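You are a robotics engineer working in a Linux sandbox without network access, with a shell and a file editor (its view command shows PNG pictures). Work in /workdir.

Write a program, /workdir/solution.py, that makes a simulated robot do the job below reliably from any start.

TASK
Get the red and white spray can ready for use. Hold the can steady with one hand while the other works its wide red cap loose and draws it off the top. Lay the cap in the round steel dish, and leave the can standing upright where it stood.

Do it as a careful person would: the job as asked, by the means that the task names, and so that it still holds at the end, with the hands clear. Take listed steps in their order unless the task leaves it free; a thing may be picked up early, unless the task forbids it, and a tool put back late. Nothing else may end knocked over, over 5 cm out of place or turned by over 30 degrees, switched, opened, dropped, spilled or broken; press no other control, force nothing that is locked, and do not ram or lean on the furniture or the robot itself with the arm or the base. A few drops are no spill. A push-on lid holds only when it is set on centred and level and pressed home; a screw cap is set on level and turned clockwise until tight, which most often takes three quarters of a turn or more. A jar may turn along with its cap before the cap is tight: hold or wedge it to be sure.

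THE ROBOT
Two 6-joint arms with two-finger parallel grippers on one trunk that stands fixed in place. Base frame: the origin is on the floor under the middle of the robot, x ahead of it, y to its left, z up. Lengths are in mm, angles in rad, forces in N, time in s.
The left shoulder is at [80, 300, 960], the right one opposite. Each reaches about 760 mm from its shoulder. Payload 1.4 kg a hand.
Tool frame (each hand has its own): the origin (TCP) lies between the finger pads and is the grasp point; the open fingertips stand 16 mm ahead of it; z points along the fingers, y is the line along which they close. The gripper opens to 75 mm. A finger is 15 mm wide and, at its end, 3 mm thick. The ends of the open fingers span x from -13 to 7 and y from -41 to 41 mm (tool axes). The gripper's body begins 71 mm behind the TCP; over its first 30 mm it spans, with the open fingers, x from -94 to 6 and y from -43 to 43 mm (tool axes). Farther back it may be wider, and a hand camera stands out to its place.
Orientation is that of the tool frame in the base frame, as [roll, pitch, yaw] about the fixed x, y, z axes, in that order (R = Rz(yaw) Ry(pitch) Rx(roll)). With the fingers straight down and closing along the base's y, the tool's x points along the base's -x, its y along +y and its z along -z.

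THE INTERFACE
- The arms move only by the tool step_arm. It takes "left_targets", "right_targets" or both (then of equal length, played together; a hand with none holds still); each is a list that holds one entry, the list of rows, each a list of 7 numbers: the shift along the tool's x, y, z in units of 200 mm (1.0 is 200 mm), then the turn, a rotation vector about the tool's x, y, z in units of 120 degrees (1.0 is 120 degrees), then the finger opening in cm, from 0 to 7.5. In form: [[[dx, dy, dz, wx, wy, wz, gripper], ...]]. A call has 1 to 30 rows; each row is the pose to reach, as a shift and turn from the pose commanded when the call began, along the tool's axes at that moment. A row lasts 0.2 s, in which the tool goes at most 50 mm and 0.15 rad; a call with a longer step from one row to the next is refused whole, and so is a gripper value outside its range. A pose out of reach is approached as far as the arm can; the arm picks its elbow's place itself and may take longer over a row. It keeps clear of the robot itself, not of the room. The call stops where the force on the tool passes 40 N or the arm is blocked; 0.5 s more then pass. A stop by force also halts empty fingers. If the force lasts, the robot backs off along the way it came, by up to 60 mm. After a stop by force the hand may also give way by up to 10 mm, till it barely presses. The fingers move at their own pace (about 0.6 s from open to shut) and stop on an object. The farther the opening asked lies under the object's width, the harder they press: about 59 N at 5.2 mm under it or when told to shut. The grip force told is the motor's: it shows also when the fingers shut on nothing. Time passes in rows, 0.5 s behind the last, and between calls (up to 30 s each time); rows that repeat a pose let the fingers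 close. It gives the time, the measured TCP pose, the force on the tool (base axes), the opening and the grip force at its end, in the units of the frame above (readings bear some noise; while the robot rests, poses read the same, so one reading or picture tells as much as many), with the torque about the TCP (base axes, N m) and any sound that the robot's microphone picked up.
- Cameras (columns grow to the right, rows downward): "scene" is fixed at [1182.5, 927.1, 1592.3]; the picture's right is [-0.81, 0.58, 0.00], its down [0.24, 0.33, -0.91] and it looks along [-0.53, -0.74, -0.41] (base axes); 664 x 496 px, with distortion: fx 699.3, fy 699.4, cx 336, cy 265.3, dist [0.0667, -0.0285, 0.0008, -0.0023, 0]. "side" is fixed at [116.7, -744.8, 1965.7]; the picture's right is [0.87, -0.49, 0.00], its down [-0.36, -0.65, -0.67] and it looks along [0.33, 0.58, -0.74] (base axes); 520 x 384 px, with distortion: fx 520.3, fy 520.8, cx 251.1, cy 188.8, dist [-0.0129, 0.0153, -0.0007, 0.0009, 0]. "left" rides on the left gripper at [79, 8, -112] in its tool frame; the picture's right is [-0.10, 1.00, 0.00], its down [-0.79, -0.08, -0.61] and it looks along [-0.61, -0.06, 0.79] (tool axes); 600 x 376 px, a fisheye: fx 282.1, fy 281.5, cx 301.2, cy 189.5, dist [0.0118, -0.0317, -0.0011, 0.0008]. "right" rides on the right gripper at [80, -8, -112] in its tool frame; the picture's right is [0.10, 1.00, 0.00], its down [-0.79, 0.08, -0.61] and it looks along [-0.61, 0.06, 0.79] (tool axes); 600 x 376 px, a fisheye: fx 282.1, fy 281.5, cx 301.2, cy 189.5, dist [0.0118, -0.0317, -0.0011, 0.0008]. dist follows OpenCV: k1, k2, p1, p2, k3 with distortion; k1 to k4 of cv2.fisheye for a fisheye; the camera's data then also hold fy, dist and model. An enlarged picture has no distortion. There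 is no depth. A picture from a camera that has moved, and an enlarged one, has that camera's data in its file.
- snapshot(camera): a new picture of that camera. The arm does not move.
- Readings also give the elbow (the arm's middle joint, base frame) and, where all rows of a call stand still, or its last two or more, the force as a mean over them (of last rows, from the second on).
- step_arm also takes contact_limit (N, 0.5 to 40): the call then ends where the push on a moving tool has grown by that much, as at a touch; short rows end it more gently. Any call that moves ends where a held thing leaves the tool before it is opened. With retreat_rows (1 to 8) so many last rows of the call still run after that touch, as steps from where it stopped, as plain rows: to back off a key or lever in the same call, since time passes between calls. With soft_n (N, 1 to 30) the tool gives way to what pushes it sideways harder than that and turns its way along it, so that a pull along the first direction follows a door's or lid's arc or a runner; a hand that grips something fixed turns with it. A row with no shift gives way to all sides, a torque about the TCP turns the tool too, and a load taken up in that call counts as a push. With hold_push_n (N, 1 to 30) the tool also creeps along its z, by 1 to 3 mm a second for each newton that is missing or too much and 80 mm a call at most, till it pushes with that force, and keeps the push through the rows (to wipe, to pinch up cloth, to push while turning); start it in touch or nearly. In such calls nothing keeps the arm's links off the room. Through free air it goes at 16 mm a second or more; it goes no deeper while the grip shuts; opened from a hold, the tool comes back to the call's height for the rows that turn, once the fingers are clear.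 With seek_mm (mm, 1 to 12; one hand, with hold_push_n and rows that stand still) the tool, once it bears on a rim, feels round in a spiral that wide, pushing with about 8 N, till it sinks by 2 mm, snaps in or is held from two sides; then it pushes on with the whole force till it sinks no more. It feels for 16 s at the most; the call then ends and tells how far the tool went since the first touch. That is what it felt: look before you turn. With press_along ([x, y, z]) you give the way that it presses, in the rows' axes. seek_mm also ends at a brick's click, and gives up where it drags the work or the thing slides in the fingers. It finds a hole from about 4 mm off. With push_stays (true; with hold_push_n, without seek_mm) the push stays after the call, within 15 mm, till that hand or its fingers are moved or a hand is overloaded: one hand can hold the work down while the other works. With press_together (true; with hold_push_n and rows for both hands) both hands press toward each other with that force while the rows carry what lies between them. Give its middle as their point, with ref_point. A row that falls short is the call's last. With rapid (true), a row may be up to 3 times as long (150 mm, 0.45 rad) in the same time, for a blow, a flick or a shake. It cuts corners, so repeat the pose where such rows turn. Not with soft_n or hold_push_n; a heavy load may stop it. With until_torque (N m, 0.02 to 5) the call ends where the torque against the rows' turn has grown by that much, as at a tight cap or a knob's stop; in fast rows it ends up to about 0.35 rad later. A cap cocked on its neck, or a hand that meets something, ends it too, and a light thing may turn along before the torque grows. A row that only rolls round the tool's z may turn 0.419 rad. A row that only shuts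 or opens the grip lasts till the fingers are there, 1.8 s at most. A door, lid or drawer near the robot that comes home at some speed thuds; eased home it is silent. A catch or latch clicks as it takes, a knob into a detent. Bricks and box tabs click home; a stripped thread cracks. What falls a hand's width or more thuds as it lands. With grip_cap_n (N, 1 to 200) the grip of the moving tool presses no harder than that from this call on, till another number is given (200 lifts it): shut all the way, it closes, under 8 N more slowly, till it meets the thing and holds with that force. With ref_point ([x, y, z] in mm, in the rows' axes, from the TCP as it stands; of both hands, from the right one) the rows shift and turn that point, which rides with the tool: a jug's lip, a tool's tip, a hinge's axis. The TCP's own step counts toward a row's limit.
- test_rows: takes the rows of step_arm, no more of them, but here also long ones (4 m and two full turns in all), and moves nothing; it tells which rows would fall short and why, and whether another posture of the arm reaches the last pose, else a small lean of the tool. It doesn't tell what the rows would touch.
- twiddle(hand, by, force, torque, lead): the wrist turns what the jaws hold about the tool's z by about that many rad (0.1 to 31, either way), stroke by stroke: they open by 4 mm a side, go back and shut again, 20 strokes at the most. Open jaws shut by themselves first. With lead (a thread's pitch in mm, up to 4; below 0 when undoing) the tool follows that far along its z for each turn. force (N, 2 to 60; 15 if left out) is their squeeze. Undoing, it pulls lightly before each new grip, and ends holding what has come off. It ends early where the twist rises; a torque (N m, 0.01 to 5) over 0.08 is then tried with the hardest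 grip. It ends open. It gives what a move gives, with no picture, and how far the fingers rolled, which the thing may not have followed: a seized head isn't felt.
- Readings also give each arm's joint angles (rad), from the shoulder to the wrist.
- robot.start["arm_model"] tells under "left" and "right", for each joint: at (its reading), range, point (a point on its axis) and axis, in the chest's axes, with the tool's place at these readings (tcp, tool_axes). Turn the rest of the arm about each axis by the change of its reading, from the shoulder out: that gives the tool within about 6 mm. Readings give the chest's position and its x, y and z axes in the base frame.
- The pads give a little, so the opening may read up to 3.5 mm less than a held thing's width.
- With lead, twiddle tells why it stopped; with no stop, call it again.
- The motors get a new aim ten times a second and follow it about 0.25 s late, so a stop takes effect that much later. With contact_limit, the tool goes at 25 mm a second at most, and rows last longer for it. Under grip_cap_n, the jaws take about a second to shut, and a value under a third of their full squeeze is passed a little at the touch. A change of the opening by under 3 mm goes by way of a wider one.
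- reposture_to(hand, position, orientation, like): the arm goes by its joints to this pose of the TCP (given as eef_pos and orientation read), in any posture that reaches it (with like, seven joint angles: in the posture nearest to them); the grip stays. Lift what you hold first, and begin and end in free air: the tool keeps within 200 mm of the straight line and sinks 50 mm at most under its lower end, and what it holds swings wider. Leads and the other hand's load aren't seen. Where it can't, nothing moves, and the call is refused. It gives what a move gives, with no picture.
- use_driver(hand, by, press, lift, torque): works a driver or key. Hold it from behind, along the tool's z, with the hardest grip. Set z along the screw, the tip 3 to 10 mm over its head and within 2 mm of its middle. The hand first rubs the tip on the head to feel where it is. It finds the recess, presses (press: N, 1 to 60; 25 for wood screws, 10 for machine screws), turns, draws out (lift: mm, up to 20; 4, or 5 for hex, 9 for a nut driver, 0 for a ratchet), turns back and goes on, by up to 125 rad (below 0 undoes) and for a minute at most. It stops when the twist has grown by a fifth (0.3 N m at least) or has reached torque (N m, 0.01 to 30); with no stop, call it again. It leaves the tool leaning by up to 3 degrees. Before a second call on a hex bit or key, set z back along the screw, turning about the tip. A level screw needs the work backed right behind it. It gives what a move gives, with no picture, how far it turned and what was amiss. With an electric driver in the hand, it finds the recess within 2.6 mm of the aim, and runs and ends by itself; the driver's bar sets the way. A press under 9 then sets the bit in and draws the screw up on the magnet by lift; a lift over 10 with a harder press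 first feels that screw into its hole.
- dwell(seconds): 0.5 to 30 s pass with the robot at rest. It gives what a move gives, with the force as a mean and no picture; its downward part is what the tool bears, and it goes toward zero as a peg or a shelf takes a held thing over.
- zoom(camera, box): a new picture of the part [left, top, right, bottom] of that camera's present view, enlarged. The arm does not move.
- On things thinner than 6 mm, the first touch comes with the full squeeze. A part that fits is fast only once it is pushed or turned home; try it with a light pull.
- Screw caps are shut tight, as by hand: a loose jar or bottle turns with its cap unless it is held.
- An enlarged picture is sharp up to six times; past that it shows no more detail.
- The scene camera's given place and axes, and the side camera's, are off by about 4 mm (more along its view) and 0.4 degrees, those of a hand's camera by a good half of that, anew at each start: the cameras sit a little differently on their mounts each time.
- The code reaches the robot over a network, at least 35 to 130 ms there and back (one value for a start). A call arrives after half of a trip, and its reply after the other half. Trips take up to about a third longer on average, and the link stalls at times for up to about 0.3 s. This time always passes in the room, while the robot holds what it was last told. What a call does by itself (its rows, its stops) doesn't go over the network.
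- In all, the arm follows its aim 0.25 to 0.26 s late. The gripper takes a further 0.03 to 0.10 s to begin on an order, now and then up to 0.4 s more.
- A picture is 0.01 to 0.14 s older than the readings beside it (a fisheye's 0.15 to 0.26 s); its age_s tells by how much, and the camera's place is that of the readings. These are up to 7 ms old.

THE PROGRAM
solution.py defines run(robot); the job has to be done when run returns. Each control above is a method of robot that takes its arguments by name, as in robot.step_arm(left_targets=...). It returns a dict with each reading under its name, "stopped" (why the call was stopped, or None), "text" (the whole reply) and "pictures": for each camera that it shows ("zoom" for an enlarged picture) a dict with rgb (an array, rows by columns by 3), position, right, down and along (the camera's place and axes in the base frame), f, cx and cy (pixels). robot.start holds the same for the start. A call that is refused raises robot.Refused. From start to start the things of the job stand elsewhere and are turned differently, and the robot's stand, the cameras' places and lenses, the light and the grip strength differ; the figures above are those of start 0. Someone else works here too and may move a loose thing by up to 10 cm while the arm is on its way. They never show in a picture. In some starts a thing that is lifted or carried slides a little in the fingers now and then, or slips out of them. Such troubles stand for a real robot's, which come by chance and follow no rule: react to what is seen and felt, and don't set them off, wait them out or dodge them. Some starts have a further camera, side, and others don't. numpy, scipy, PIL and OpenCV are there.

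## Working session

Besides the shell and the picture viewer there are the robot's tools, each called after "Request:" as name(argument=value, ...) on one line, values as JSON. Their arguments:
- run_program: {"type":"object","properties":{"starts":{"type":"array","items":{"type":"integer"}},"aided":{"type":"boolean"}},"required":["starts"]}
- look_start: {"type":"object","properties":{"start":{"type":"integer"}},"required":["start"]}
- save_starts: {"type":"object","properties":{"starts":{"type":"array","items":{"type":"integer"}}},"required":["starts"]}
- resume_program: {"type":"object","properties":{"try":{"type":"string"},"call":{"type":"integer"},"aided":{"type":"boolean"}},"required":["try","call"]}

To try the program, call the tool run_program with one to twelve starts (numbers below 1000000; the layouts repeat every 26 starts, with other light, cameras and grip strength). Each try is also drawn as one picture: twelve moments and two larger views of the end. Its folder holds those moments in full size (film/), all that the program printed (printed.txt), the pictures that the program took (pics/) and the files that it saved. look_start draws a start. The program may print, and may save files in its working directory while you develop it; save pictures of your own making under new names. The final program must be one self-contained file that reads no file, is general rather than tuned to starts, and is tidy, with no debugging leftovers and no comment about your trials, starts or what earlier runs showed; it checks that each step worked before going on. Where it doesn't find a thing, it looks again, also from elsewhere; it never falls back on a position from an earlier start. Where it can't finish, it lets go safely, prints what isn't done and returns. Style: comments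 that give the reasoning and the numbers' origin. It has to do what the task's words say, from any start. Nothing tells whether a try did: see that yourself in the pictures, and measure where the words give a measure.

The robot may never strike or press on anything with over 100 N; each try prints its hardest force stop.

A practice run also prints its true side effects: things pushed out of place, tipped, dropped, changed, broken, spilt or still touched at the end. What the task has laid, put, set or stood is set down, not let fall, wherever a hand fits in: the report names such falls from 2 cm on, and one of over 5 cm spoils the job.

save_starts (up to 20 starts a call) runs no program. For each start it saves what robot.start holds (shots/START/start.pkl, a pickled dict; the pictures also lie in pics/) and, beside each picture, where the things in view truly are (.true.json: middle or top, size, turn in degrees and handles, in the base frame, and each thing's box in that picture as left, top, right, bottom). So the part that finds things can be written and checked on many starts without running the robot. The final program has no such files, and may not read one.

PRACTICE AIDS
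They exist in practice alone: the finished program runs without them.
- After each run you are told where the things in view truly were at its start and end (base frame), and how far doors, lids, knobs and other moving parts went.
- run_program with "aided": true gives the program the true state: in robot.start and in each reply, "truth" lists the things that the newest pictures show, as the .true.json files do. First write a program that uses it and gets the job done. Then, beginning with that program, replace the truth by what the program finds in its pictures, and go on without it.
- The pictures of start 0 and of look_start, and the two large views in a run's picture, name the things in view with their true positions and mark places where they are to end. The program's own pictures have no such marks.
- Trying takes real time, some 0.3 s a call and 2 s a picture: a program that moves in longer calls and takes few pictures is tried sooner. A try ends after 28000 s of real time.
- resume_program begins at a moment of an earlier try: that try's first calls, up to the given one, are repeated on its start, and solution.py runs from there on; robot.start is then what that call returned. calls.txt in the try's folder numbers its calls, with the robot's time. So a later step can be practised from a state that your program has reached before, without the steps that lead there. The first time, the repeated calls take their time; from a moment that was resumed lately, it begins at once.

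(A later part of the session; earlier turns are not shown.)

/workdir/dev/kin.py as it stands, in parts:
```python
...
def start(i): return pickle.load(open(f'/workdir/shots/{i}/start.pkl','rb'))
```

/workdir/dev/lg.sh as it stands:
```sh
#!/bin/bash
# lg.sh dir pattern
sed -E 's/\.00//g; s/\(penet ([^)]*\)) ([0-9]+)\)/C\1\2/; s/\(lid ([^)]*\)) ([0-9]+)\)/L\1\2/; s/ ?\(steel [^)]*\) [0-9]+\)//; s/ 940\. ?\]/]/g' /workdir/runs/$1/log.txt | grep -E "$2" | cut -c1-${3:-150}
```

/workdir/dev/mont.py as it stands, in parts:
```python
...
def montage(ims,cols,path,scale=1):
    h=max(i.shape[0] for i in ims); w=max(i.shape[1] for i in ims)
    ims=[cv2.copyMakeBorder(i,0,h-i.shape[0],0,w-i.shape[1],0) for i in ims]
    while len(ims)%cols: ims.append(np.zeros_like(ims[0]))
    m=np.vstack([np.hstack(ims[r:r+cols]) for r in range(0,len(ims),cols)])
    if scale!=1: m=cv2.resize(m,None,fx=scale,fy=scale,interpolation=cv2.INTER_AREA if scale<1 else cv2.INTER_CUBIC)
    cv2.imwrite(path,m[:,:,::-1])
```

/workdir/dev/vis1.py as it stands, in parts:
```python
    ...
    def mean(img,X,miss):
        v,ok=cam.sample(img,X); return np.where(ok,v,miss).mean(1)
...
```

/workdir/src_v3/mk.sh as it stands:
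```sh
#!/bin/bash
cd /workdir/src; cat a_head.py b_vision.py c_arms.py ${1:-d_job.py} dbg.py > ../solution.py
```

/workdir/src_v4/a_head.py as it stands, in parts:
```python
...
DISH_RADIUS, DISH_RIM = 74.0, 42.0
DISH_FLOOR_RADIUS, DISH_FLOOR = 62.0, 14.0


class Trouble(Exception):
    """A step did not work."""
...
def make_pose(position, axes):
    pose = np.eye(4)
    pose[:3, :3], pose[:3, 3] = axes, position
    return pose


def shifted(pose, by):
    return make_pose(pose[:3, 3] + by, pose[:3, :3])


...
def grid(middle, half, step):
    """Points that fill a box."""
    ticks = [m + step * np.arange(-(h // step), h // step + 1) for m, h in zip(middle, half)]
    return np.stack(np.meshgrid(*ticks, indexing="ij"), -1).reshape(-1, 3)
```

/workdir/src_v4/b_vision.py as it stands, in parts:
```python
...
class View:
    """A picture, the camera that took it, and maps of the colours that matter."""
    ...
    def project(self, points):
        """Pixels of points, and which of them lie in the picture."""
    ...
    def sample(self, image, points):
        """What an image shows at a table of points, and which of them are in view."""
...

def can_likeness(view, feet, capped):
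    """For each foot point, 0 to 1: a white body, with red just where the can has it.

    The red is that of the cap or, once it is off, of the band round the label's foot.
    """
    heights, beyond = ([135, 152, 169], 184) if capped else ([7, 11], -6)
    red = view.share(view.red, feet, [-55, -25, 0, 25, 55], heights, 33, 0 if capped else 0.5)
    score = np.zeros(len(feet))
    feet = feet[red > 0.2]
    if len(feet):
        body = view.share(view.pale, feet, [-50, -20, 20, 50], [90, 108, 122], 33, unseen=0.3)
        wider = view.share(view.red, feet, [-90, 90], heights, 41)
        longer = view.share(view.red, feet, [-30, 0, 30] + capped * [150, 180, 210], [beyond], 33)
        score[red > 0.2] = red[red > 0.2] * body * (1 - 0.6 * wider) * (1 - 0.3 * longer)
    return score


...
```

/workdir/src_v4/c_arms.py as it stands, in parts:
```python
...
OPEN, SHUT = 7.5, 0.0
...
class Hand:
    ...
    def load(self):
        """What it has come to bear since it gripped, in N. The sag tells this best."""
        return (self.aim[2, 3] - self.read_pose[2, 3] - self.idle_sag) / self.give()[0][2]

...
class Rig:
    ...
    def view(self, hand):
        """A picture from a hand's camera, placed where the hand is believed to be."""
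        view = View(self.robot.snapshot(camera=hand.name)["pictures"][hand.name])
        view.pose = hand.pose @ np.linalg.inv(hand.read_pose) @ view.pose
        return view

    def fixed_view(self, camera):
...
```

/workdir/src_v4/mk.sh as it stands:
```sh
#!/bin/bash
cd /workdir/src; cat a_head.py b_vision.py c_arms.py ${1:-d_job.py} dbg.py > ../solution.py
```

View /workdir/runs/034_start384/film.png

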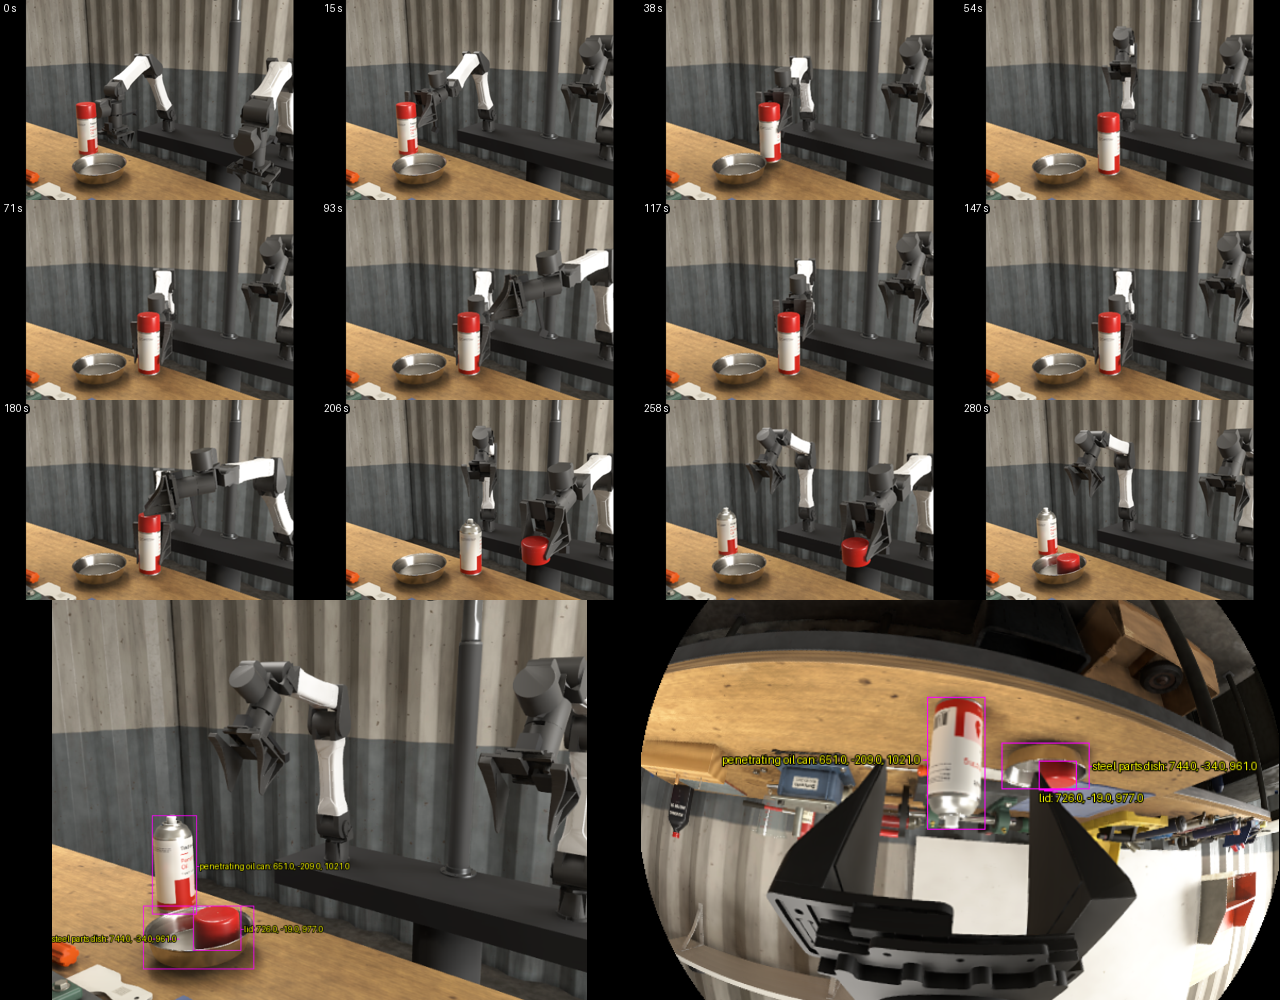

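```bash
cd /workdir && grep -l "left hand did not get" runs/*/log.txt | tr '\n' ' '; echo; ls -d runs/*_start* | wc -l; grep -h TROUBLE runs/02[0-9]*/log.txt runs/03*/log.txt | sort | uniq -c; cat src/lib.py; ls runs/034_start384 | head -60 | tr '\n' ' '; dev/lg.sh 034_start384 '.' 170 | sed -n '188,215p'
```

```text
runs/013_start1/log.txt runs/017_start40/log.txt runs/034_start384/log.txt 
146
      1 TROUBLE a move was stopped (stopped in row 2 (right hand): the force on the tool passed its limit at 45 N (the readings are from after the stop); the commanded pose is now the measured one)
      1 TROUBLE a move was stopped (stopped in row 3 (right hand): the arm was blocked; the commanded pose is now the measured one)
      1 TROUBLE a move was stopped (stopped in row 3 (right hand): the held thing left the tool; the commanded pose is now the measured one)
      3 TROUBLE a move was stopped (stopped in row 4 (left hand): the arm was blocked; the commanded pose is now the measured one)
      1 TROUBLE a move was stopped (stopped in row 4 (right hand): the held thing left the tool; the commanded pose is now the measured one)
      6 TROUBLE no upright can was found
      9 TROUBLE the can is not where it was
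      3 TROUBLE the cap lies where the left hand cannot get at it
     16 TROUBLE the cap slipped out of the fingers
     18 TROUBLE the cap was not found
      2 TROUBLE the left hand did not get to its place
      4 TROUBLE the right hand did not get to its place
      9 TROUBLE the right hand does not see the can where it was
import sys,glob,pickle; sys.path.insert(0,'/workdir/dev')
from mont import montage
QUIET=[False]
def DBG(*a):
    if not QUIET[0]: print('   ',*[np.round(x,2) if isinstance(x,(float,np.ndarray,np.floating)) else x for x in a])
for _f in ('a_head','b_vision','c_arms'): exec(open('/workdir/src/%s.py'%_f).read())
np.set_printoptions(precision=2,suppress=True,linewidth=200)
EDGE=dict(zip(range(26),[580,530,480,530,530,480,480,480,530,580,530,530,480,530,480,480,530,480,530,580,580,530,530,530,530,580]))
def tru(rep,name):
    for x in rep.get('truth',[]):
        if x['name']==name: return np.array(x['centre'],float)
calls.txt film film.png log.txt pics printed.txt s01_side.pkl s02_right.pkl s03_side.pkl s04_scene.pkl s05_side.pkl s06_scene.pkl s07_right.pkl s08_right.pkl s09_right.pkl s10_side.pkl s11_scene.pkl s12_right.pkl s13_side.pkl s14_scene.pkl s15_right.pkl s16_right.pkl s17_right.pkl s18_left.pkl s19_left.pkl s20_right.pkl s21_side.pkl s22_scene.pkl s23_right.pkl s24_right.pkl s25_right.pkl s26_left.pkl s27_left.pkl s28_right.pkl s29_side.pkl s30_scene.pkl s31_right.pkl s32_right.pkl s33_right.pkl s34_left.pkl s35_left.pkl s36_right.pkl s37_side.pkl s38_scene.pkl s39_right.pkl s40_right.pkl s41_right.pkl s42_right.pkl s43_side.pkl s44_scene.pkl s45_left.pkl s46_side.pkl s47_scene.pkl s48_left.pkl s49_right.pkl s50_side.pkl s51_scene.pkl solution.py move t164 r [617.5 43.9 1040.8] [29.9 9.9 0.2] w74.9 F[-4 -2 -1] lead[2 0 -1] -> [616.6 44.1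 1040. ] [30. 10. 0.]
move t167 r [640.9 57.8 1041.9] [30. 9.9 0.1] w74.9 F[-5 -4 -2] lead[2 -1 -8] -> [640.9 58.1 1040. ] [30. 10. 0.]
move t169 r [641. 58.7 974.7] [29.9 10.2 0.1] w74.9 F[-1 -1 2] lead[1 -2 -9] -> [640.9 58.1 973. ] [30. 10. 0.]
jaws t170 r [641.2 58.7 974.9] [30.1 10.1 0.1] w64.3 F[0 0 2] lead[1 -2 -10]
move t173 l [552.3 160.6 1131. ] [-49.1 20.2 -0.7] w74.9 F[-1 1 -1] lead[1 -3 1] -> [554.7 156.1 1130. ] [-50. 20. -0.]
snap 34 left (C(630 55 1021)0 L(630 55 1093)0)
can 0.92 0.77 [639.45 59.3 937.14] [0. -0.02 1. ] [644.27 50.56]
sight t173 l [552.3 160.6 1131.8] [-49.3 19.3 -1.2] w74.9 F[-1 1 -1] lead[1 -3 1] [640.21 56.01] [5.25 4.29 4.76] [0.47 -0.67 -0.71]
move t176 l [618.8 78.5 1131.4] [-50.2 9.7 -0.1] w74.9 F[-4 1 0] lead[4 0 -1] -> [619. 79.5 1130. ] [-50. 10. 0.]
snap 35 left (C(630 55 1021)0 L(630 55 1093)0)
can 0.64 0.93 [638.05 51.89 941.26] [-0. 0.02 1. ] [644.27 44.56]
sight t176 l [618.8 78.5 1130.8] [-50.1 10.8 0.5] w74.9 F[-4 1 0] lead[4 0 -1] [637.14 55.94] [6.48 3.19 3.29] [0.38 0.44 -0.15]
move t180 l [637.7 57.6 1130. ] [-49.9 9.9 -0.1] w74.9 F[2 0 2] lead[0 -1 -5] -> [637. 58.1 1130. ] [-50. 10. 0.]
move t186 l [637.3 57.1 1089.6] [-50.1 10.6 -0.4] w74.9 F[3 -1 1] lead[1 1 10] -> [637. 58.1 1099. ] [-50. 10. 0.]
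jaws t187 l [635.7 55.3 1090. ] [-50.8 10.6 -0.5] w64.3 F[6 -1 1] lead[2 3 10]
pull 1.20 t188 l [633.5 53.6 1091.3] [-42.2 11. 0.2] w64.3 F[5 -2 1] lead[4 5 18] t188 r [640. 61.5 975.5] [31.7 9.9 0.6] w64.3 F[0 -1 1] lead[2 -4 -10]
pull 2.40 t190 l [639.2 56.9 1091.4] [-57.4 11.2 -2.5] w64.3 F[-5 0 -6] lead[-1 1 28] t190 r [642. 59. 976.6] [29.1 9.5 0.1] w64.3 F[0 2 2] lead[1 -3 -11]
!! None (heard: pop)
pull 3.60 t191 l [636.2 56.6 1126.7] [-40.5 6.9 2.5] w64.3 F[5 -1 3] lead[0 2 2] t191 r [640.7 61.5 975. ] [31.7 9.3 0.3] w64.3 F[0 0 3] lead[1 -7 -21]
move t195 l [636.7 57.8 1154.8] [-50.2 9.9 -0.2] w64.3 F[-6 2 -2] lead[2 1 -4] -> [637. 58.1 1154. ] [-50. 10. 0.]
move t197 l [637.4 128.4 1185. ] [-50. 10.2 0.1] w64.3 F[-5 -1 -4] lead[2 1 0] -> [637. 128.1 1189. ] [-50. 10. 0.]
move t200 l [657.2 284.9 1067.1] [-0.6 19.6 0.4] w64.3 F[2 -1 4] lead[3 2 -7] -> [658.3 286.6 1060. ] [0. 20. 0.]
jaws t201 r [641.5 59.6 974.2] [30.4 9.4 -0. ] w74.9 F[-2 -1 0] lead[1 -3 -9]
move t203 r [595.6 30.2 955.6] [30.1 11.9 -0.2] w74.9 F[5 2 -1] lead[-1 -1 10] -> [594. 31.8 974.2] [30.4 9.4 -0. ]
move t206 r [416.1 -81.6 1132.5] [31.2 49.9 -0.6] w74.9 F[-4 -2 -5] lead[0 1 -3] -> [417.3 -79.6 1120. ] [31.6 52. 0. ]
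snap 36 right (C(628 57 1021)0 L(657 281 1071)9)
can 0.97 0.90 [629.73 55.19 939.56] [-0.01 -0.01 1. ] [662.27 74.56 916. ]
sight t206 r [416.1 -81.6 1136.4] [30.9 50.7 -1. ] w74.9 F[-4 -2 -5] lead[0 1 -3] [627.87 53.12] [-2.53 -0.03 -3. ] [0.17 0.79 -0.15]
```

```bash
cd /workdir/src && cat ../dev/mont.py; cat > t_fing0.py <<'EOF'
exec(open('lib.py').read())
ims=[]
for d,k in (('034_start384','s19_left'),('034_start384','s18_left'),('034_start358',None),('034_start301',None)):
    fs=sorted(glob.glob('/workdir/runs/%s/s*_left.pkl'%d))
    f='/workdir/runs/%s/%s.pkl'%(d,k) if k else fs[1]
    r=pickle.load(open(f,'rb')); p=r['pictures']['left']
    print(f,{k:np.round(v,3) if not isinstance(v,str) else v for k,v in p.items() if k not in('rgb',)})
    ims.append(np.asarray(p['rgb']))
im=np.vstack([np.hstack(ims[:2]),np.hstack(ims[2:])])
cv2.imwrite('/tmp/f0.png',im[...,::-1])
EOF
python t_fing0.py
```

```text
import cv2,numpy as np
def montage(ims,cols,path,scale=1):
    h=max(i.shape[0] for i in ims); w=max(i.shape[1] for i in ims)
    ims=[cv2.copyMakeBorder(i,0,h-i.shape[0],0,w-i.shape[1],0) for i in ims]
    while len(ims)%cols: ims.append(np.zeros_like(ims[0]))
    m=np.vstack([np.hstack(ims[r:r+cols]) for r in range(0,len(ims),cols)])
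    if scale!=1: m=cv2.resize(m,None,fx=scale,fy=scale,interpolation=cv2.INTER_AREA if scale<1 else cv2.INTER_CUBIC)
    cv2.imwrite(path,m[:,:,::-1])
/workdir/runs/034_start384/s19_left.pkl {'position': array([ 546.7,  178.8, 1080.4]), 'right': array([0.78, 0.62, 0.12]), 'down': array([-0.37,  0.3 ,  0.88]), 'along': array([ 0.51, -0.73,  0.46]), 'f': np.float64(282.1), 'cx': np.float64(301.2), 'cy': np.float64(189.5), 'fy': np.float64(281.5), 'dist': array([ 0.01, -0.03, -0.  ,  0.  ]), 'model': 'fisheye', 'age_s': np.float64(0.189)}
/workdir/runs/034_start384/s18_left.pkl {'position': array([ 472. ,  260.7, 1093.6]), 'right': array([0.78, 0.62, 0.08]), 'down': array([-0.25,  0.19,  0.95]), 'along': array([ 0.57, -0.76,  0.3 ]), 'f': np.float64(282.1), 'cx': np.float64(301.2), 'cy': np.float64(189.5), 'fy': np.float64(281.5), 'dist': array([ 0.01, -0.03, -0.  ,  0.  ]), 'model': 'fisheye', 'age_s': np.float64(0.176)}
/workdir/runs/034_start358/s19_left.pkl {'position': array([ 513.5,  157.2, 1081.3]), 'right': array([0.65, 0.75, 0.1 ]), 'down': array([-0.35,  0.18,  0.92]), 'along': array([ 0.67, -0.64,  0.38]), 'f': np.float64(282.1), 'cx': np.float64(301.2), 'cy': np.float64(189.5), 'fy': np.float64(281.5), 'dist': array([ 0.01, -0.03, -0.  ,  0.  ]), 'model': 'fisheye', 'age_s': np.float64(0.196)}
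/workdir/runs/034_start301/s11_left.pkl {'position': array([ 510. ,   39. , 1066.3]), 'right': array([0.84, 0.5 , 0.18]), 'down': array([-0.4 ,  0.37,  0.84]), 'along': array([ 0.36, -0.78,  0.51]), 'f': np.float64(282.1), 'cx': np.float64(301.2), 'cy': np.float64(189.5), 'fy': np.float64(281.5), 'dist': array([ 0.01, -0.03, -0.  ,  0.  ]), 'model': 'fisheye', 'age_s': np.float64(0.199)}
```

View /tmp/f0.png

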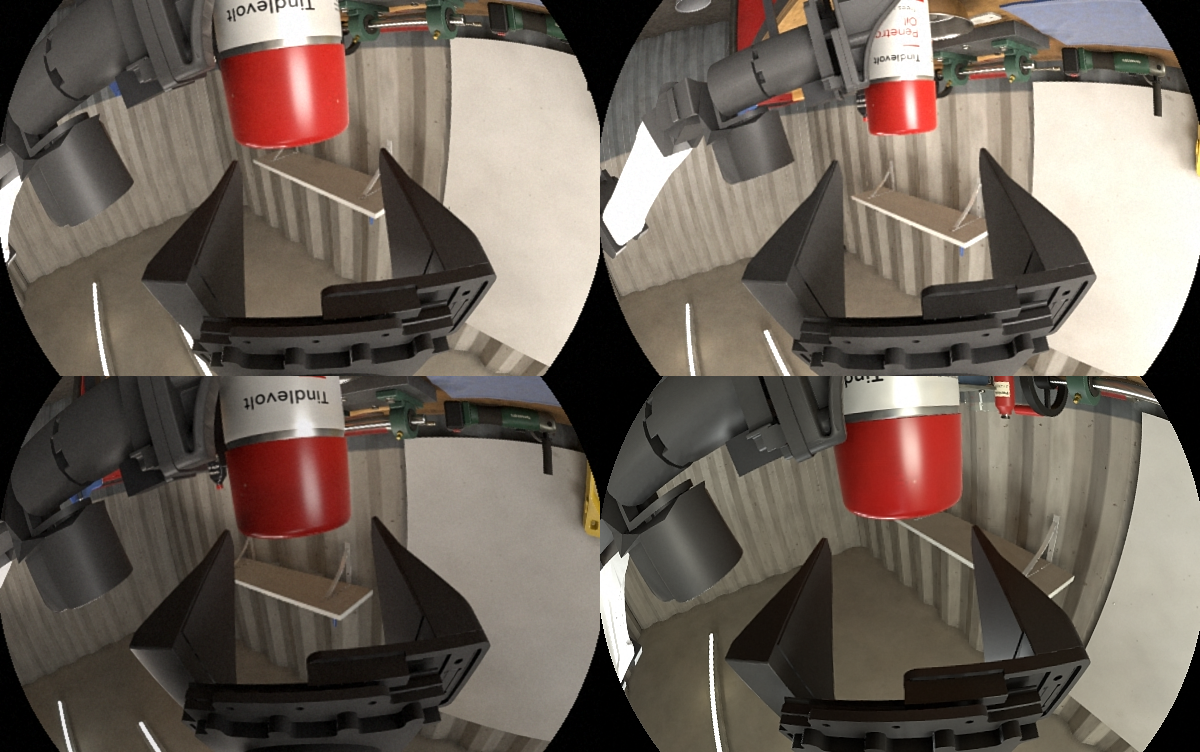

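```bash
cd /workdir/src && cat > t_fing1.py <<'EOF'
exec(open('lib.py').read())
import os
data={}
for d in sorted(glob.glob('/workdir/runs/0*_start*')):
    s=int(d.split('start')[-1])
    for h in ('left','right'):
        L=[]
        for f in sorted(glob.glob(d+'/s*_%s.pkl'%h)):
            r=pickle.load(open(f,'rb'))
            if h not in r.get('pictures',{}) or h+'_width' not in r or r[h+'_width']<74: continue
            p=r['pictures'][h]
            P=make_pose(r[h+'_eef_pos'],Rotation.from_euler('xyz',r[h+'_orientation']).as_matrix())
            L.append((p,P,os.path.basename(f)))
        if L: data[(s,h)]=L[:8]
print(len(data))
pickle.dump(data,open('/tmp/fing.pkl','wb'))
for h in ('left','right'):
    M=[]
    for (s,hh),L in data.items():
        if hh==h:
            p,P,_=L[0]; v=View(p); T=np.linalg.inv(P)@v.pose
            M.append(np.r_[T[:3,3],T[:3,2],p['f'],p['cx'],p['cy'],p['rgb'].shape[:2]])
    M=np.array(M); print(h,len(M),M.mean(0),M.std(0))
EOF
python t_fing1.py
```

```text
2
left 1 [  79.66    7.21 -111.82   -0.61   -0.06    0.79  282.1   301.2   189.5   376.    600.  ] [0. 0. 0. 0. 0. 0. 0. 0. 0. 0. 0.]
right 1 [  79.05   -8.11 -111.61   -0.61    0.06    0.79  282.1   301.2   189.5   376.    600.  ] [0. 0. 0. 0. 0. 0. 0. 0. 0. 0. 0.]
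```

```bash
cd /workdir/src && python - <<'EOF'
import pickle
r=pickle.load(open('/workdir/runs/034_start384/s19_left.pkl','rb')); print(r.keys()); print(r['text'][:600])
r=pickle.load(open('/workdir/shots/3/start.pkl','rb')); print(r.keys())
EOF
ls ../shots | tr '\n' ' '
```

```text
dict_keys(['stopped', 'text', 'taken', 'truth', 'pictures'])
taken
dict_keys(['stopped', 'text', 'time', 'left_eef_pos', 'left_orientation', 'left_ft_force', 'left_torque', 'left_width', 'left_grasp_force', 'left_joint angles', 'left_elbow', 'right_eef_pos', 'right_orientation', 'right_ft_force', 'right_torque', 'right_width', 'right_grasp_force', 'right_joint angles', 'right_elbow', 'chest position', 'chest axes', 'pictures', 'arm_model'])
0 1 10 11 12 13 14 15 16 17 18 19 2 20 21 22 23 24 25 26 27 28 29 3 30 31 32 33 34 35 36 37 38 39 4 5 6 7 8 9 
```

```bash
cd /workdir/src && cat > t_fing1.py <<'EOF'
exec(open('lib.py').read())
import os
for h in ('left','right'):
    M=[]
    for s in range(40):
        r=pickle.load(open('/workdir/shots/%d/start.pkl'%s,'rb')); p=r['pictures'][h]
        P=make_pose(r[h+'_eef_pos'],Rotation.from_euler('xyz',r[h+'_orientation']).as_matrix())
        v=View(p); T=np.linalg.inv(P)@v.pose
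        M.append(np.r_[T[:3,3],T[:3,2]*100,T[:3,0]*100,p['f'],p['cx'],p['cy'],p['rgb'].shape[:2]])
    M=np.array(M); print(h,len(M),'\n',M.mean(0),'\n',M.std(0))
data={}
for d in sorted(glob.glob('/workdir/runs/0*_start*')):
    s=int(d.split('start')[-1])
    if not os.path.exists(d+'/log.txt'): continue
    L=open(d+'/log.txt').read().split('\n')
    for h in ('left','right'):
        X=[]
        for i,l in enumerate(L[:-1]):
            w=l.split()
            if len(w)>2 and w[0]=='snap' and w[2]==h and L[i+1].startswith('can'):
                f=d+'/s%02d_%s.pkl'%(int(w[1]),h)
                if os.path.exists(f): X.append(pickle.load(open(f,'rb'))['pictures'][h])
        if X: data[(s,h)]=X[:8]
print(len(data))
pickle.dump(data,open('/tmp/fing.pkl','wb'))
ims=[]
for h in ('left','right'):
    ims.append(np.mean([np.asarray(p['rgb'],float) for (s,hh),X in data.items() if hh==h for p in X],0).astype(np.uint8))
r=pickle.load(open('/workdir/shots/3/start.pkl','rb'))
ims+= [r['pictures'][h]['rgb'] for h in ('left','right')]
montage(ims,2,'/tmp/f1.png')
EOF
python t_fing1.py
```

```text
bash:  8795 Killed                     python t_fing1.py
```

View /tmp/f1.png

```text
The path /tmp/f1.png does not exist. Please provide a valid path.
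```

```bash
cd /workdir/src && free -m | head -2; python - <<'EOF'
s=open('t_fing1.py').read()
s=s.replace("X[:8]","X[:5]")
s=s.replace("np.mean([np.asarray(p['rgb'],float) for (s,hh),X in data.items() if hh==h for p in X],0).astype(np.uint8)","(sum(np.asarray(p['rgb'],np.float32) for (s,hh),X in data.items() if hh==h for p in X)/sum(len(X) for (s,hh),X in data.items() if hh==h)).astype(np.uint8)")
s=s.replace("X.append(pickle.load(open(f,'rb'))['pictures'][h])","X.append(f)").replace("for p in X)/","for p in (pickle.load(open(f,'rb'))['pictures'][h] for f in X))/")
open('t_fing1.py','w').write(s)
EOF
python t_fing1.py
```

```text
               total        used        free      shared  buff/cache   available
Mem:            3984         245        3833          13          58        3739
left 40 
 [  79.54    7.71 -111.7   -60.92   -5.97   79.08   -9.75   99.52   -0.01  282.1   301.2   189.5   376.    600.  ] 
 [0.53 0.49 0.15 0.09 0.11 0.07 0.09 0.01 0.11 0.   0.   0.   0.   0.  ]
right 40 
 [  79.38   -7.8  -112.3   -60.92    5.96   79.08    9.77   99.52    0.03  282.1   301.2   189.5   376.    600.  ] 
 [0.58 0.57 0.17 0.08 0.09 0.06 0.09 0.01 0.08 0.   0.   0.   0.   0.  ]
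160
```

View /tmp/f1.png

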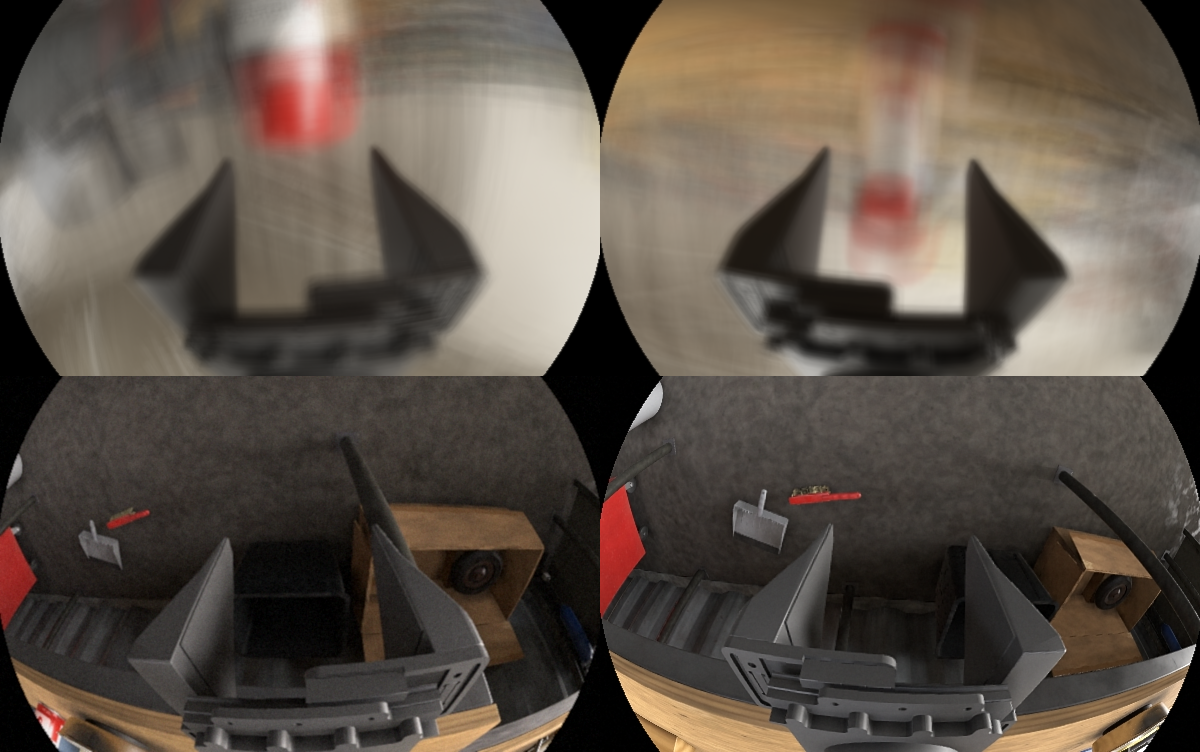

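```bash
cd /workdir/src && cat > t_fing2.py <<'EOF'
exec(open('lib.py').read())
from scipy.optimize import least_squares
data=pickle.load(open('/tmp/fing.pkl','rb'))
M={}
for h in ('left','right'):
    T=[]
    for s in range(40):
        r=pickle.load(open('/workdir/shots/%d/start.pkl'%s,'rb')); p=r['pictures'][h]
        P=make_pose(r[h+'_eef_pos'],Rotation.from_euler('xyz',r[h+'_orientation']).as_matrix())
        T.append(np.linalg.inv(P)@View(p).pose)
    M[h]=np.mean(T,0)
pickle.dump(M,open('/tmp/mount.pkl','wb'))
# align every start's mean picture to a reference by 2-D shift, to get a sharp mean
out={}
for h in ('left','right'):
    ims=[]
    for (s,hh),X in data.items():
        if hh!=h: continue
        g=np.mean([np.log(np.asarray(pickle.load(open(f,'rb'))['pictures'][h]['rgb'],np.float32).mean(2)+10) for f in X],0)
        ims.append(g)
    ref=np.mean(ims,0)
    for it in range(3):
        sh=[]; hp=lambda a: cv2.GaussianBlur(a,(0,0),1)-cv2.GaussianBlur(a,(0,0),4)
        R=hp(ref)[135:215,185:425].copy(); R[:,55:180]=0
        for g in ims:
            c=cv2.matchTemplate(hp(g)[115:235,165:445],R,cv2.TM_CCORR); j,i=np.unravel_index(c.argmax(),c.shape); sh.append((i-20,j-20))
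        sh=np.array(sh,float); sh-=sh.mean(0)
        ref=np.mean([cv2.warpAffine(g,np.array([[1,0,-a],[0,1,-b]]),g.shape[::-1],borderMode=cv2.BORDER_REPLICATE) for g,(a,b) in zip(ims,sh)],0)
    print(h,len(ims),sh.std(0),abs(sh).max(0))
    out[h]=ref
pickle.dump(out,open('/tmp/ref.pkl','wb'))
montage([np.dstack([np.clip(np.exp(out[h][120:300,120:500])*1.6,0,255).astype(np.uint8)]*3) for h in out],1,'/tmp/f2.png',3)
EOF
python t_fing2.py
```

```text
left 78 [2.98 3.94] [ 8.99 10.05]
right 82 [2.84 3.75] [ 7.02 11.9 ]
```

View /tmp/f2.png

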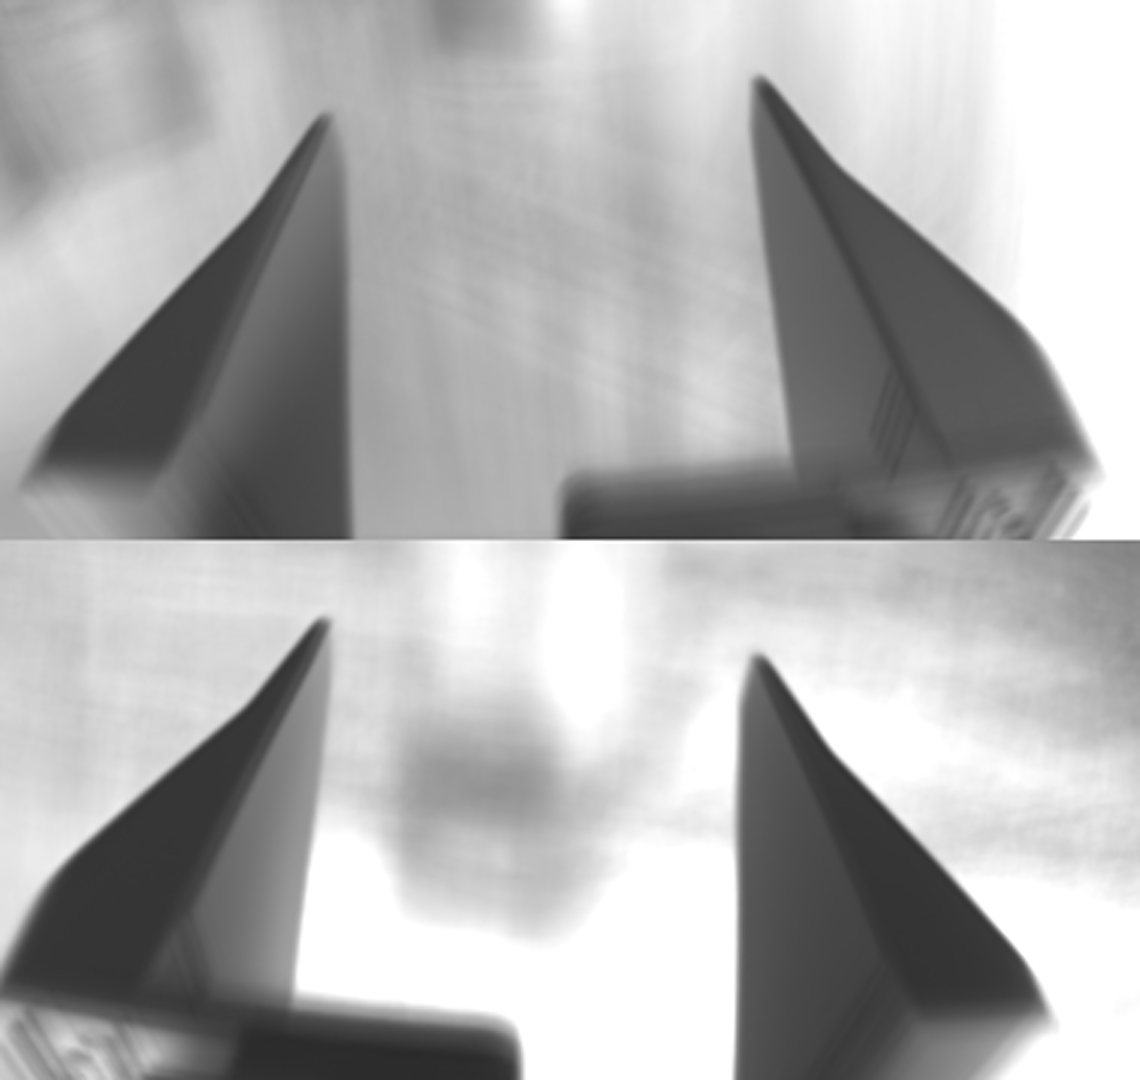

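```bash
cd /workdir/src && cat > t_fing3.py <<'EOF'
exec(open('lib.py').read())
from scipy.optimize import least_squares
data=pickle.load(open('/tmp/fing.pkl','rb')); M=pickle.load(open('/tmp/mount.pkl','rb'))
r=pickle.load(open('/workdir/shots/0/start.pkl','rb'))
V={h:View(r['pictures'][h]) for h in M}
for h in M: V[h].pose=M[h]
c=lambda x,y:((x+0.5)/3-0.5+120,(y+0.5)/3-0.5+120)
obs={'tip':[('left',-1,c(322,116)),('left',1,c(764,77)),('right',-1,c(320,620-540)),('right',1,c(763,656-540))],
 'k1':[('left',-1,c(250,212)),('left',1,c(843,170)),('right',-1,c(243,711-540)),('right',1,c(833,750-540))],
 'k2':[('left',-1,c(65,412)),('left',1,c(1022,318)),('right',-1,c(62,862-540)),('right',1,c(1020,952-540))]}
for k,o in obs.items():
    f=lambda p: np.concatenate([V[h].project(p*[1,s,1])[0]-np.array(px) for h,s,px in o])
    S=least_squares(f,[0,40,0]); print(k,S.x,S.fun)
EOF
python t_fing3.py
```

```text
tip [ 4.39 40.34 18.33] [ 0.23  0.37  0.6   0.92  0.55 -0.89  0.19 -0.41]
k1 [ 2.88 47.22 -8.2 ] [ 0.62  1.17  0.23 -0.3   0.35 -1.66  0.42  0.86]
k2 [ 19.31  50.32 -60.79] [ 0.28 -4.62  1.57  6.48 -0.01  3.38 -0.08 -6.26]
```

```bash
cd /workdir/src && cat > t_fing4.py <<'EOF'
exec(open('lib.py').read())
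data=pickle.load(open('/tmp/fing.pkl','rb')); M=pickle.load(open('/tmp/mount.pkl','rb'))
FINGER_EDGE=np.vstack([np.linspace([4.2,41,16],[2.9,47.2,-8],8),np.linspace([4,47.4,-11.5],[8,48.2,-24.5],4)])
def finger_offset(view):
    shifts=grid((0,0,0),(12,7,0),0.25)
    edge=np.concatenate([FINGER_EDGE*[1,s,1] for s in (-1,1)])
    outward=np.sign(edge)*[0,0.9,0]
    shade=np.log(view.rgb.mean(-1)+10)
    a,b=(view.sample(shade,shifts[:,None]+edge+k*outward)[0] for k in (-1,1))
    score=np.tanh(2*(b-a)).mean(1)
    return shifts[score.argmax()],score.max()
R=[]
for (s,h),X in data.items():
    o=[]
    for f in X:
        v=View(pickle.load(open(f,'rb'))['pictures'][h]); v.pose=M[h]
        sh,q=finger_offset(v); o.append((sh[0],sh[1],q))
    o=np.array(o); med=np.median(o[:,1]); R.append((s,h,med,np.median(o[:,0]),abs(o[:,1]-med).max(),o[:,2].min()))
    if abs(o[:,1]-med).max()>0.6 or abs(med)>3: print(s,h,o[:,1],o[:,0],o[:,2])
A=np.array([r[2:] for r in R]); print(A.mean(0),A.std(0),A.min(0),A.max(0))
for h in('left','right'): print(h,np.mean([r[2] for r in R if r[1]==h]))
pickle.dump(R,open('/tmp/off.pkl','wb'))
EOF
time python t_fing4.py
```

```text
17 right [-3.5  -3.75 -3.5  -3.75] [1.5  1.25 1.25 1.5 ] [0.9  0.96 0.97 0.86]
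31 right [3.   3.25 3.25 3.25 3.25] [-2.   -2.25 -2.   -2.   -2.  ] [0.88 0.94 0.98 0.85 0.95]
97 right [3.5 3.5 3.5 3.5] [-0.25 -0.5  -0.5  -0.25] [0.94 0.98 0.98 0.93]
128 left [-4.25 -4.  ] [-0.25 -0.25] [0.79 0.91]
384 left [4. 4. 4. 4. 4.] [-0.75 -0.75 -0.75 -0.75 -0.75] [0.89 0.92 0.87 0.92 0.88]
[-0.33 -0.19  0.1   0.85] [1.51 1.78 0.12 0.06] [-4.12 -6.25  0.    0.59] [4.   4.25 0.5  0.98]
left -0.453525641025641
right -0.21036585365853658
real	0m29.226s
user	0m27.410s
sys	0m2.833s
```

```bash
cd /workdir/src && cat > t_fing5.py <<'EOF'
import pickle,glob,re,numpy as np
R={(r[0],r[1]):r[2] for r in pickle.load(open('/tmp/off.pkl','rb'))}
P={'l':[],'r':[]}
for d in sorted(glob.glob('/workdir/runs/0[23]*_start*')):
    s=int(d.split('start')[-1])
    try: L=open(d+'/log.txt').read().split('\n')
    except: continue
    for i,l in enumerate(L):
        if l.startswith('jaws') and ' w6' in l and L[i-1].startswith('move'):
            h=l.split()[2]; nums=lambda t:[np.array(x.split(),float) for x in re.findall(r'\[([^\]]*)\]',t)]
            a=nums(L[i-1]); b=nums(l); az=np.radians(b[1][0]); y=np.array([-np.sin(az),np.cos(az),0])
            k=(s,'left' if h=='l' else 'right')
            if k in R and (h=='l' or b[0][2]<990): P[h].append((R[k],(b[0]-a[4])@y))
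for h in P:
    A=np.array(P[h]); print(h,len(A),np.corrcoef(A.T)[0,1],np.polyfit(A[:,0],A[:,1],1),A[:,1].std())
EOF
python t_fing5.py
```

```text
l 88 -0.7581558180375104 [-0.60512265  0.08008087] 1.28716589216127
r 88 -0.34502435073586046 [-0.11651587  0.31147166] 0.5019258966289585
```

```bash
cd /workdir/src && python - <<'EOF'
s=open('b_vision.py').read()
s=s.replace('''def can_likeness(view, feet, capped):''','''def finger_offset(view):
    """How far aside of their place the open fingers show; the view's pose is in the tool frame.

    A hand's camera sits up to 4.5 aside on its mount, which is the whole gap between a finger
    and the can. The fingers' dark outer edges tell that to 0.5.
    """
    edge = np.linspace(*FINGER_EDGE, 12)
    edge = np.vstack([edge, edge * [1, -1, 1]])
    shifts, outward = grid((0, 0, 0), (10, 7, 0), 0.25), np.sign(edge) * [0, 0.9, 0]
    shade = np.log(view.rgb.mean(-1) + 10)
    inner, outer = (view.sample(shade, shifts[:, None] + edge + k * outward)[0] for k in (-1, 1))
    score = np.tanh(2 * (outer - inner)).mean(1)
    DBG('fingers', shifts[score.argmax()], score.max())
    # Before a light ground they score over 0.6; before a dark one they tell nothing.
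    return shifts[score.argmax()] * [0, 1, 0] * (score.max() > 0.55)


def can_likeness(view, feet, capped):''',1)
open('b_vision.py','w').write(s)
s=open('a_head.py').read()
s=s.replace('''DISH_FLOOR_RADIUS, DISH_FLOOR = 62.0, 14.0
''','''DISH_FLOOR_RADIUS, DISH_FLOOR = 62.0, 14.0
# The ends of an open finger's outer edge in the tool frame, from pictures of both hands.
FINGER_EDGE = ([4.2, 41.0, 16.0], [2.9, 47.2, -8.0])
''')
open('a_head.py','w').write(s)
s=open('c_arms.py').read()
s=s.replace('''        view.pose = hand.pose @ np.linalg.inv(hand.read_pose) @ view.pose
        return view
''','''        view.pose = np.linalg.inv(hand.read_pose) @ view.pose
        if hand.opening == OPEN:
            view.pose = shifted(view.pose, -finger_offset(view))
        view.pose = hand.pose @ view.pose
        return view
''')
open('c_arms.py','w').write(s)
EOF
cat > t_fing6.py <<'EOF'
exec(open('lib.py').read())
LAST=[]
def DBG(*a): LAST[:]=a
data=pickle.load(open('/tmp/fing.pkl','rb')); M=pickle.load(open('/tmp/mount.pkl','rb'))
R={(r[0],r[1]):r[2] for r in pickle.load(open('/tmp/off.pkl','rb'))}
E=[]
for (s,h),X in data.items():
    for f in X:
        v=View(pickle.load(open(f,'rb'))['pictures'][h]); v.pose=M[h]
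        finger_offset(v); E.append((LAST[1][1]-R[s,h],LAST[2]))
E=np.array(E); print(len(E),E[:,0].mean(),E[:,0].std(),abs(E[:,0]).max(),np.percentile(E[:,1],[0,1,5,50]))
for s in range(40):
    r=pickle.load(open('/workdir/shots/%d/start.pkl'%s,'rb'))
    for h in M:
        if (s,h) in R:
            v=View(r['pictures'][h]); v.pose=M[h]; finger_offset(v); print('%.1f/%.2f'%(LAST[1][1]-R[s,h],LAST[2]),end=' ')
EOF
python t_fing6.py
```

```text
544 0.00045955882352941176 0.15789507586418997 0.5 [0.51 0.69 0.79 0.92]
-1.5/0.31 3.2/0.12 6.0/0.25 8.1/0.16 6.9/0.16 4.4/0.45 6.5/0.24 5.8/0.24 9.5/0.09 -0.6/0.42 -4.8/0.37 6.8/0.25 4.9/0.37 -7.8/0.14 6.8/0.28 8.5/0.12 6.5/0.48 -2.5/0.12 -0.8/0.47 -0.9/0.31 4.5/0.39 -1.5/0.19 -0.5/0.41 5.8/0.08 7.5/0.28 -6.0/0.13 8.1/0.34 -8.5/0.15 6.6/0.39 7.2/0.12 -0.4/0.44 -6.0/0.12 1.2/0.34 1.0/0.15 -0.8/0.36 -1.9/0.24 6.8/0.30 7.2/0.21 1.9/0.28 -8.8/0.16 6.8/0.42 -1.0/0.24 1.2/0.28 -0.8/0.28 4.2/0.46 7.2/0.18 
```

```bash
cd /workdir/src && python - <<'EOF'
s=open('b_vision.py').read()
s=s.replace('''    # Before a light ground they score over 0.6; before a dark one they tell nothing.
    return shifts[score.argmax()] * [0, 1, 0] * (score.max() > 0.55)''','''    # Before a light ground they score over 0.7; before a dark one a false fit scores up to 0.5.
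    return shifts[score.argmax()] * [0, 1, 0] * (score.max() > 0.6)''')
open('b_vision.py','w').write(s)
EOF
./mk.sh; cd ..; for s in 306 332 358 384; do echo == $s; dev/lg.sh 034_start$s '.' 170 | grep -A14 '^laying' | grep -v '^dish \|^rough'; done
```

```text
== 306
laying [722.14 -20.35] -25.82 8
move t166 l [721.7 -20.4 1037.6] [-25.9 6.1 0.1] w63.7 F[2 -1 -1] lead[-1 1 16] -> [722.1 -20.4 1040. ] [-25.8 6. 0. ]
snap 30 side (C(654 -196 1021)0 L(722 -23 1034)9)
snap 31 scene (C(654 -196 1021)0 L(722 -23 1034)9)
dishmoved 4.12
move t168 l [721. -19.8 1033.9] [-25.9 6.8 0.1] w63.7 F[6 -3 1] lead[0 1 10] -> [722.1 -20.4 1028.3] [-25.8 8. 0. ]
down t169 l [720.3 -19.5 1034. ] [-25.8 7.3 0.1] w63.7 F[-1 0 0] lead[1 0 -1] -1
down t170 l [719.7 -18.7 1025.7] [-25.9 8.4 0.2] w63.7 F[-6 3 -1] lead[2 0 -3] -1.21
jaws t173 l [718.9 -20.2 1026.3] [-26. 8.5 0.2] w75.1 F[0 0 1] lead[3 1 -4]
move t175 l [718.2 -17.1 1031.7] [-25.8 7.6 0.2] w75.1 F[9 -6 0] lead[-1 1 15] -> [714.9 -16.9 1050. ] [-25.8 6. 0. ]
move t176 l [627.8 27.2 1091.4] [-25.8 24.9 0.3] w75.1 F[-7 3 -3] lead[-2 0 3] -> [626.1 26.1 1080. ] [-25.8 26. -0. ]
snap 32 left (C(654 -196 1021)0 L(728 -23 977)0)
== 332
laying [722.18 -20.73] -25.84 10
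move t250 l [719.8 -21.7 1040.2] [-25.8 6.8 -0.3] w64.6 F[-8 3 -1] lead[3 0 -5] -> [722.2 -20.7 1040. ] [-25.8 6. 0. ]
snap 50 side (C(657 -198 1021)0 L(716 -24 1039)8)
snap 51 scene (C(657 -198 1021)0 L(716 -24 1039)8)
dishmoved 6.67
move t253 l [723.7 -21.4 1023.6] [-25.8 9.5 -0. ] w64.6 F[-11 6 -2] lead[1 1 -5] -> [722.2 -20.7 1023.7] [-25.8 10. 0. ]
jaws t255 l [722.9 -22.5 1024.5] [-25.9 9.5 -0. ] w74.9 F[-6 3 -1] lead[2 2 -6]
move t256 l [717.1 -16.2 1029. ] [-25.6 8.1 0.1] w74.9 F[3 -2 -1] lead[0 1 15] -> [715. -17.2 1050. ] [-25.8 6. 0. ]
move t258 l [627.2 25.9 1081.6] [-26. 25.5 0.2] w74.9 F[3 -1 -2] lead[-2 1 13] -> [625.3 26.2 1080. ] [-25.8 26. -0. ]
snap 52 left (C(657 -198 1021)0 L(721 -25 977)0)
cap 0.90 [742.35 -30.5 978. ]
move t262 l [379.2 298.4 1103.9] [0.2 53.4 -0.3] w74.9 F[2 -2 1] lead[-3 0 -1] -> [378.2 297.3 1090. ] [0. 55. 0.]
== 358
laying [725.9 -21.17] -25.74 12
move t164 l [726.8 -21.6 1042. ] [-25.7 8.3 -0.2] w64.7 F[-8 4 0] lead[0 -2 -6] -> [725.9 -21.2 1040. ] [-25.7 8. -0. ]
snap 30 side (C(653 -210 1021)0 L(723 -20 1036)6)
snap 31 scene (C(653 -210 1021)0 L(723 -20 1036)6)
dishmoved 9.12
move t167 l [725.3 -22. 1021.7] [-26. 11.3 0.1] w64.7 F[-8 4 -1] lead[1 -1 -8] -> [725.9 -21.2 1018.9] [-25.7 12. 0. ]
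down t168 l [725.7 -22.2 1012.4] [-26.1 12.3 0.1] w64.7 F[5 -2 4] lead[0 -1 -10] -1.66
jaws t171 l [725.9 -21.5 1012.8] [-26.1 12.2 0.1] w75.0 F[0 -1 -1] lead[0 -1 -10]
move t172 l [719.4 -19. 1026.6] [-26.1 10.5 0.1] w75.0 F[6 -3 1] lead[-1 0 13] -> [718.7 -17.7 1050. ] [-25.7 8. -0. ]
move t175 l [628.9 25.7 1084.7] [-25.4 25.5 0. ] w75.0 F[-2 1 -4] lead[-2 0 8] -> [628.1 26. 1080. ] [-25.7 26. -0. ]
snap 32 left (C(653 -210 1021)0 L(725 -21 977)0)
cap 0.94 [753.24 -22.5 978. ]
== 384
laying [727.45 -20.64] -25.66 10
move t267 l [730.8 -21.1 1040.1] [-25.5 8.2 -0.2] w64.0 F[-6 4 1] lead[-1 -3 -4] -> [727.4 -20.6 1040. ] [-25.7 8. 0. ]
snap 46 side (C(651 -209 1021)0 L(727 -18 1045)3)
snap 47 scene (C(651 -209 1021)0 L(727 -18 1045)3)
dishmoved 11.60
move t270 l [728.1 -21.3 1014.9] [-25.6 10.6 -0. ] w64.0 F[10 -4 1] lead[-2 -2 5] -> [727.4 -20.6 1023.7] [-25.7 10. -0. ]
jaws t272 l [728.5 -20.3 1014.3] [-25.5 10.5 -0.1] w74.9 F[-2 2 0] lead[-2 -3 6]
move t273 l [720.2 -18.2 1042.6] [-25.8 9. 0.1] w74.9 F[9 -4 2] lead[-3 -2 13] -> [720.2 -17.2 1050. ] [-25.7 8. 0. ]
move t275 l [624.7 26.1 1084.7] [-25.9 25.5 0.3] w74.9 F[-5 3 -4] lead[-2 0 8] -> [625.6 28.3 1080. ] [-25.7 26. 0. ]
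snap 48 left (C(651 -209 1021)0 L(726 -19 977)0)
cap 0.88 [738.77 -16. 978. ]
move t279 l [381.2 299.9 1098.1] [0.3 53.8 -0.2] w74.9 F[2 -1 3] lead[-5 0 0] -> [377.7 300.1 1090. ] [0. 55. 0.]
```

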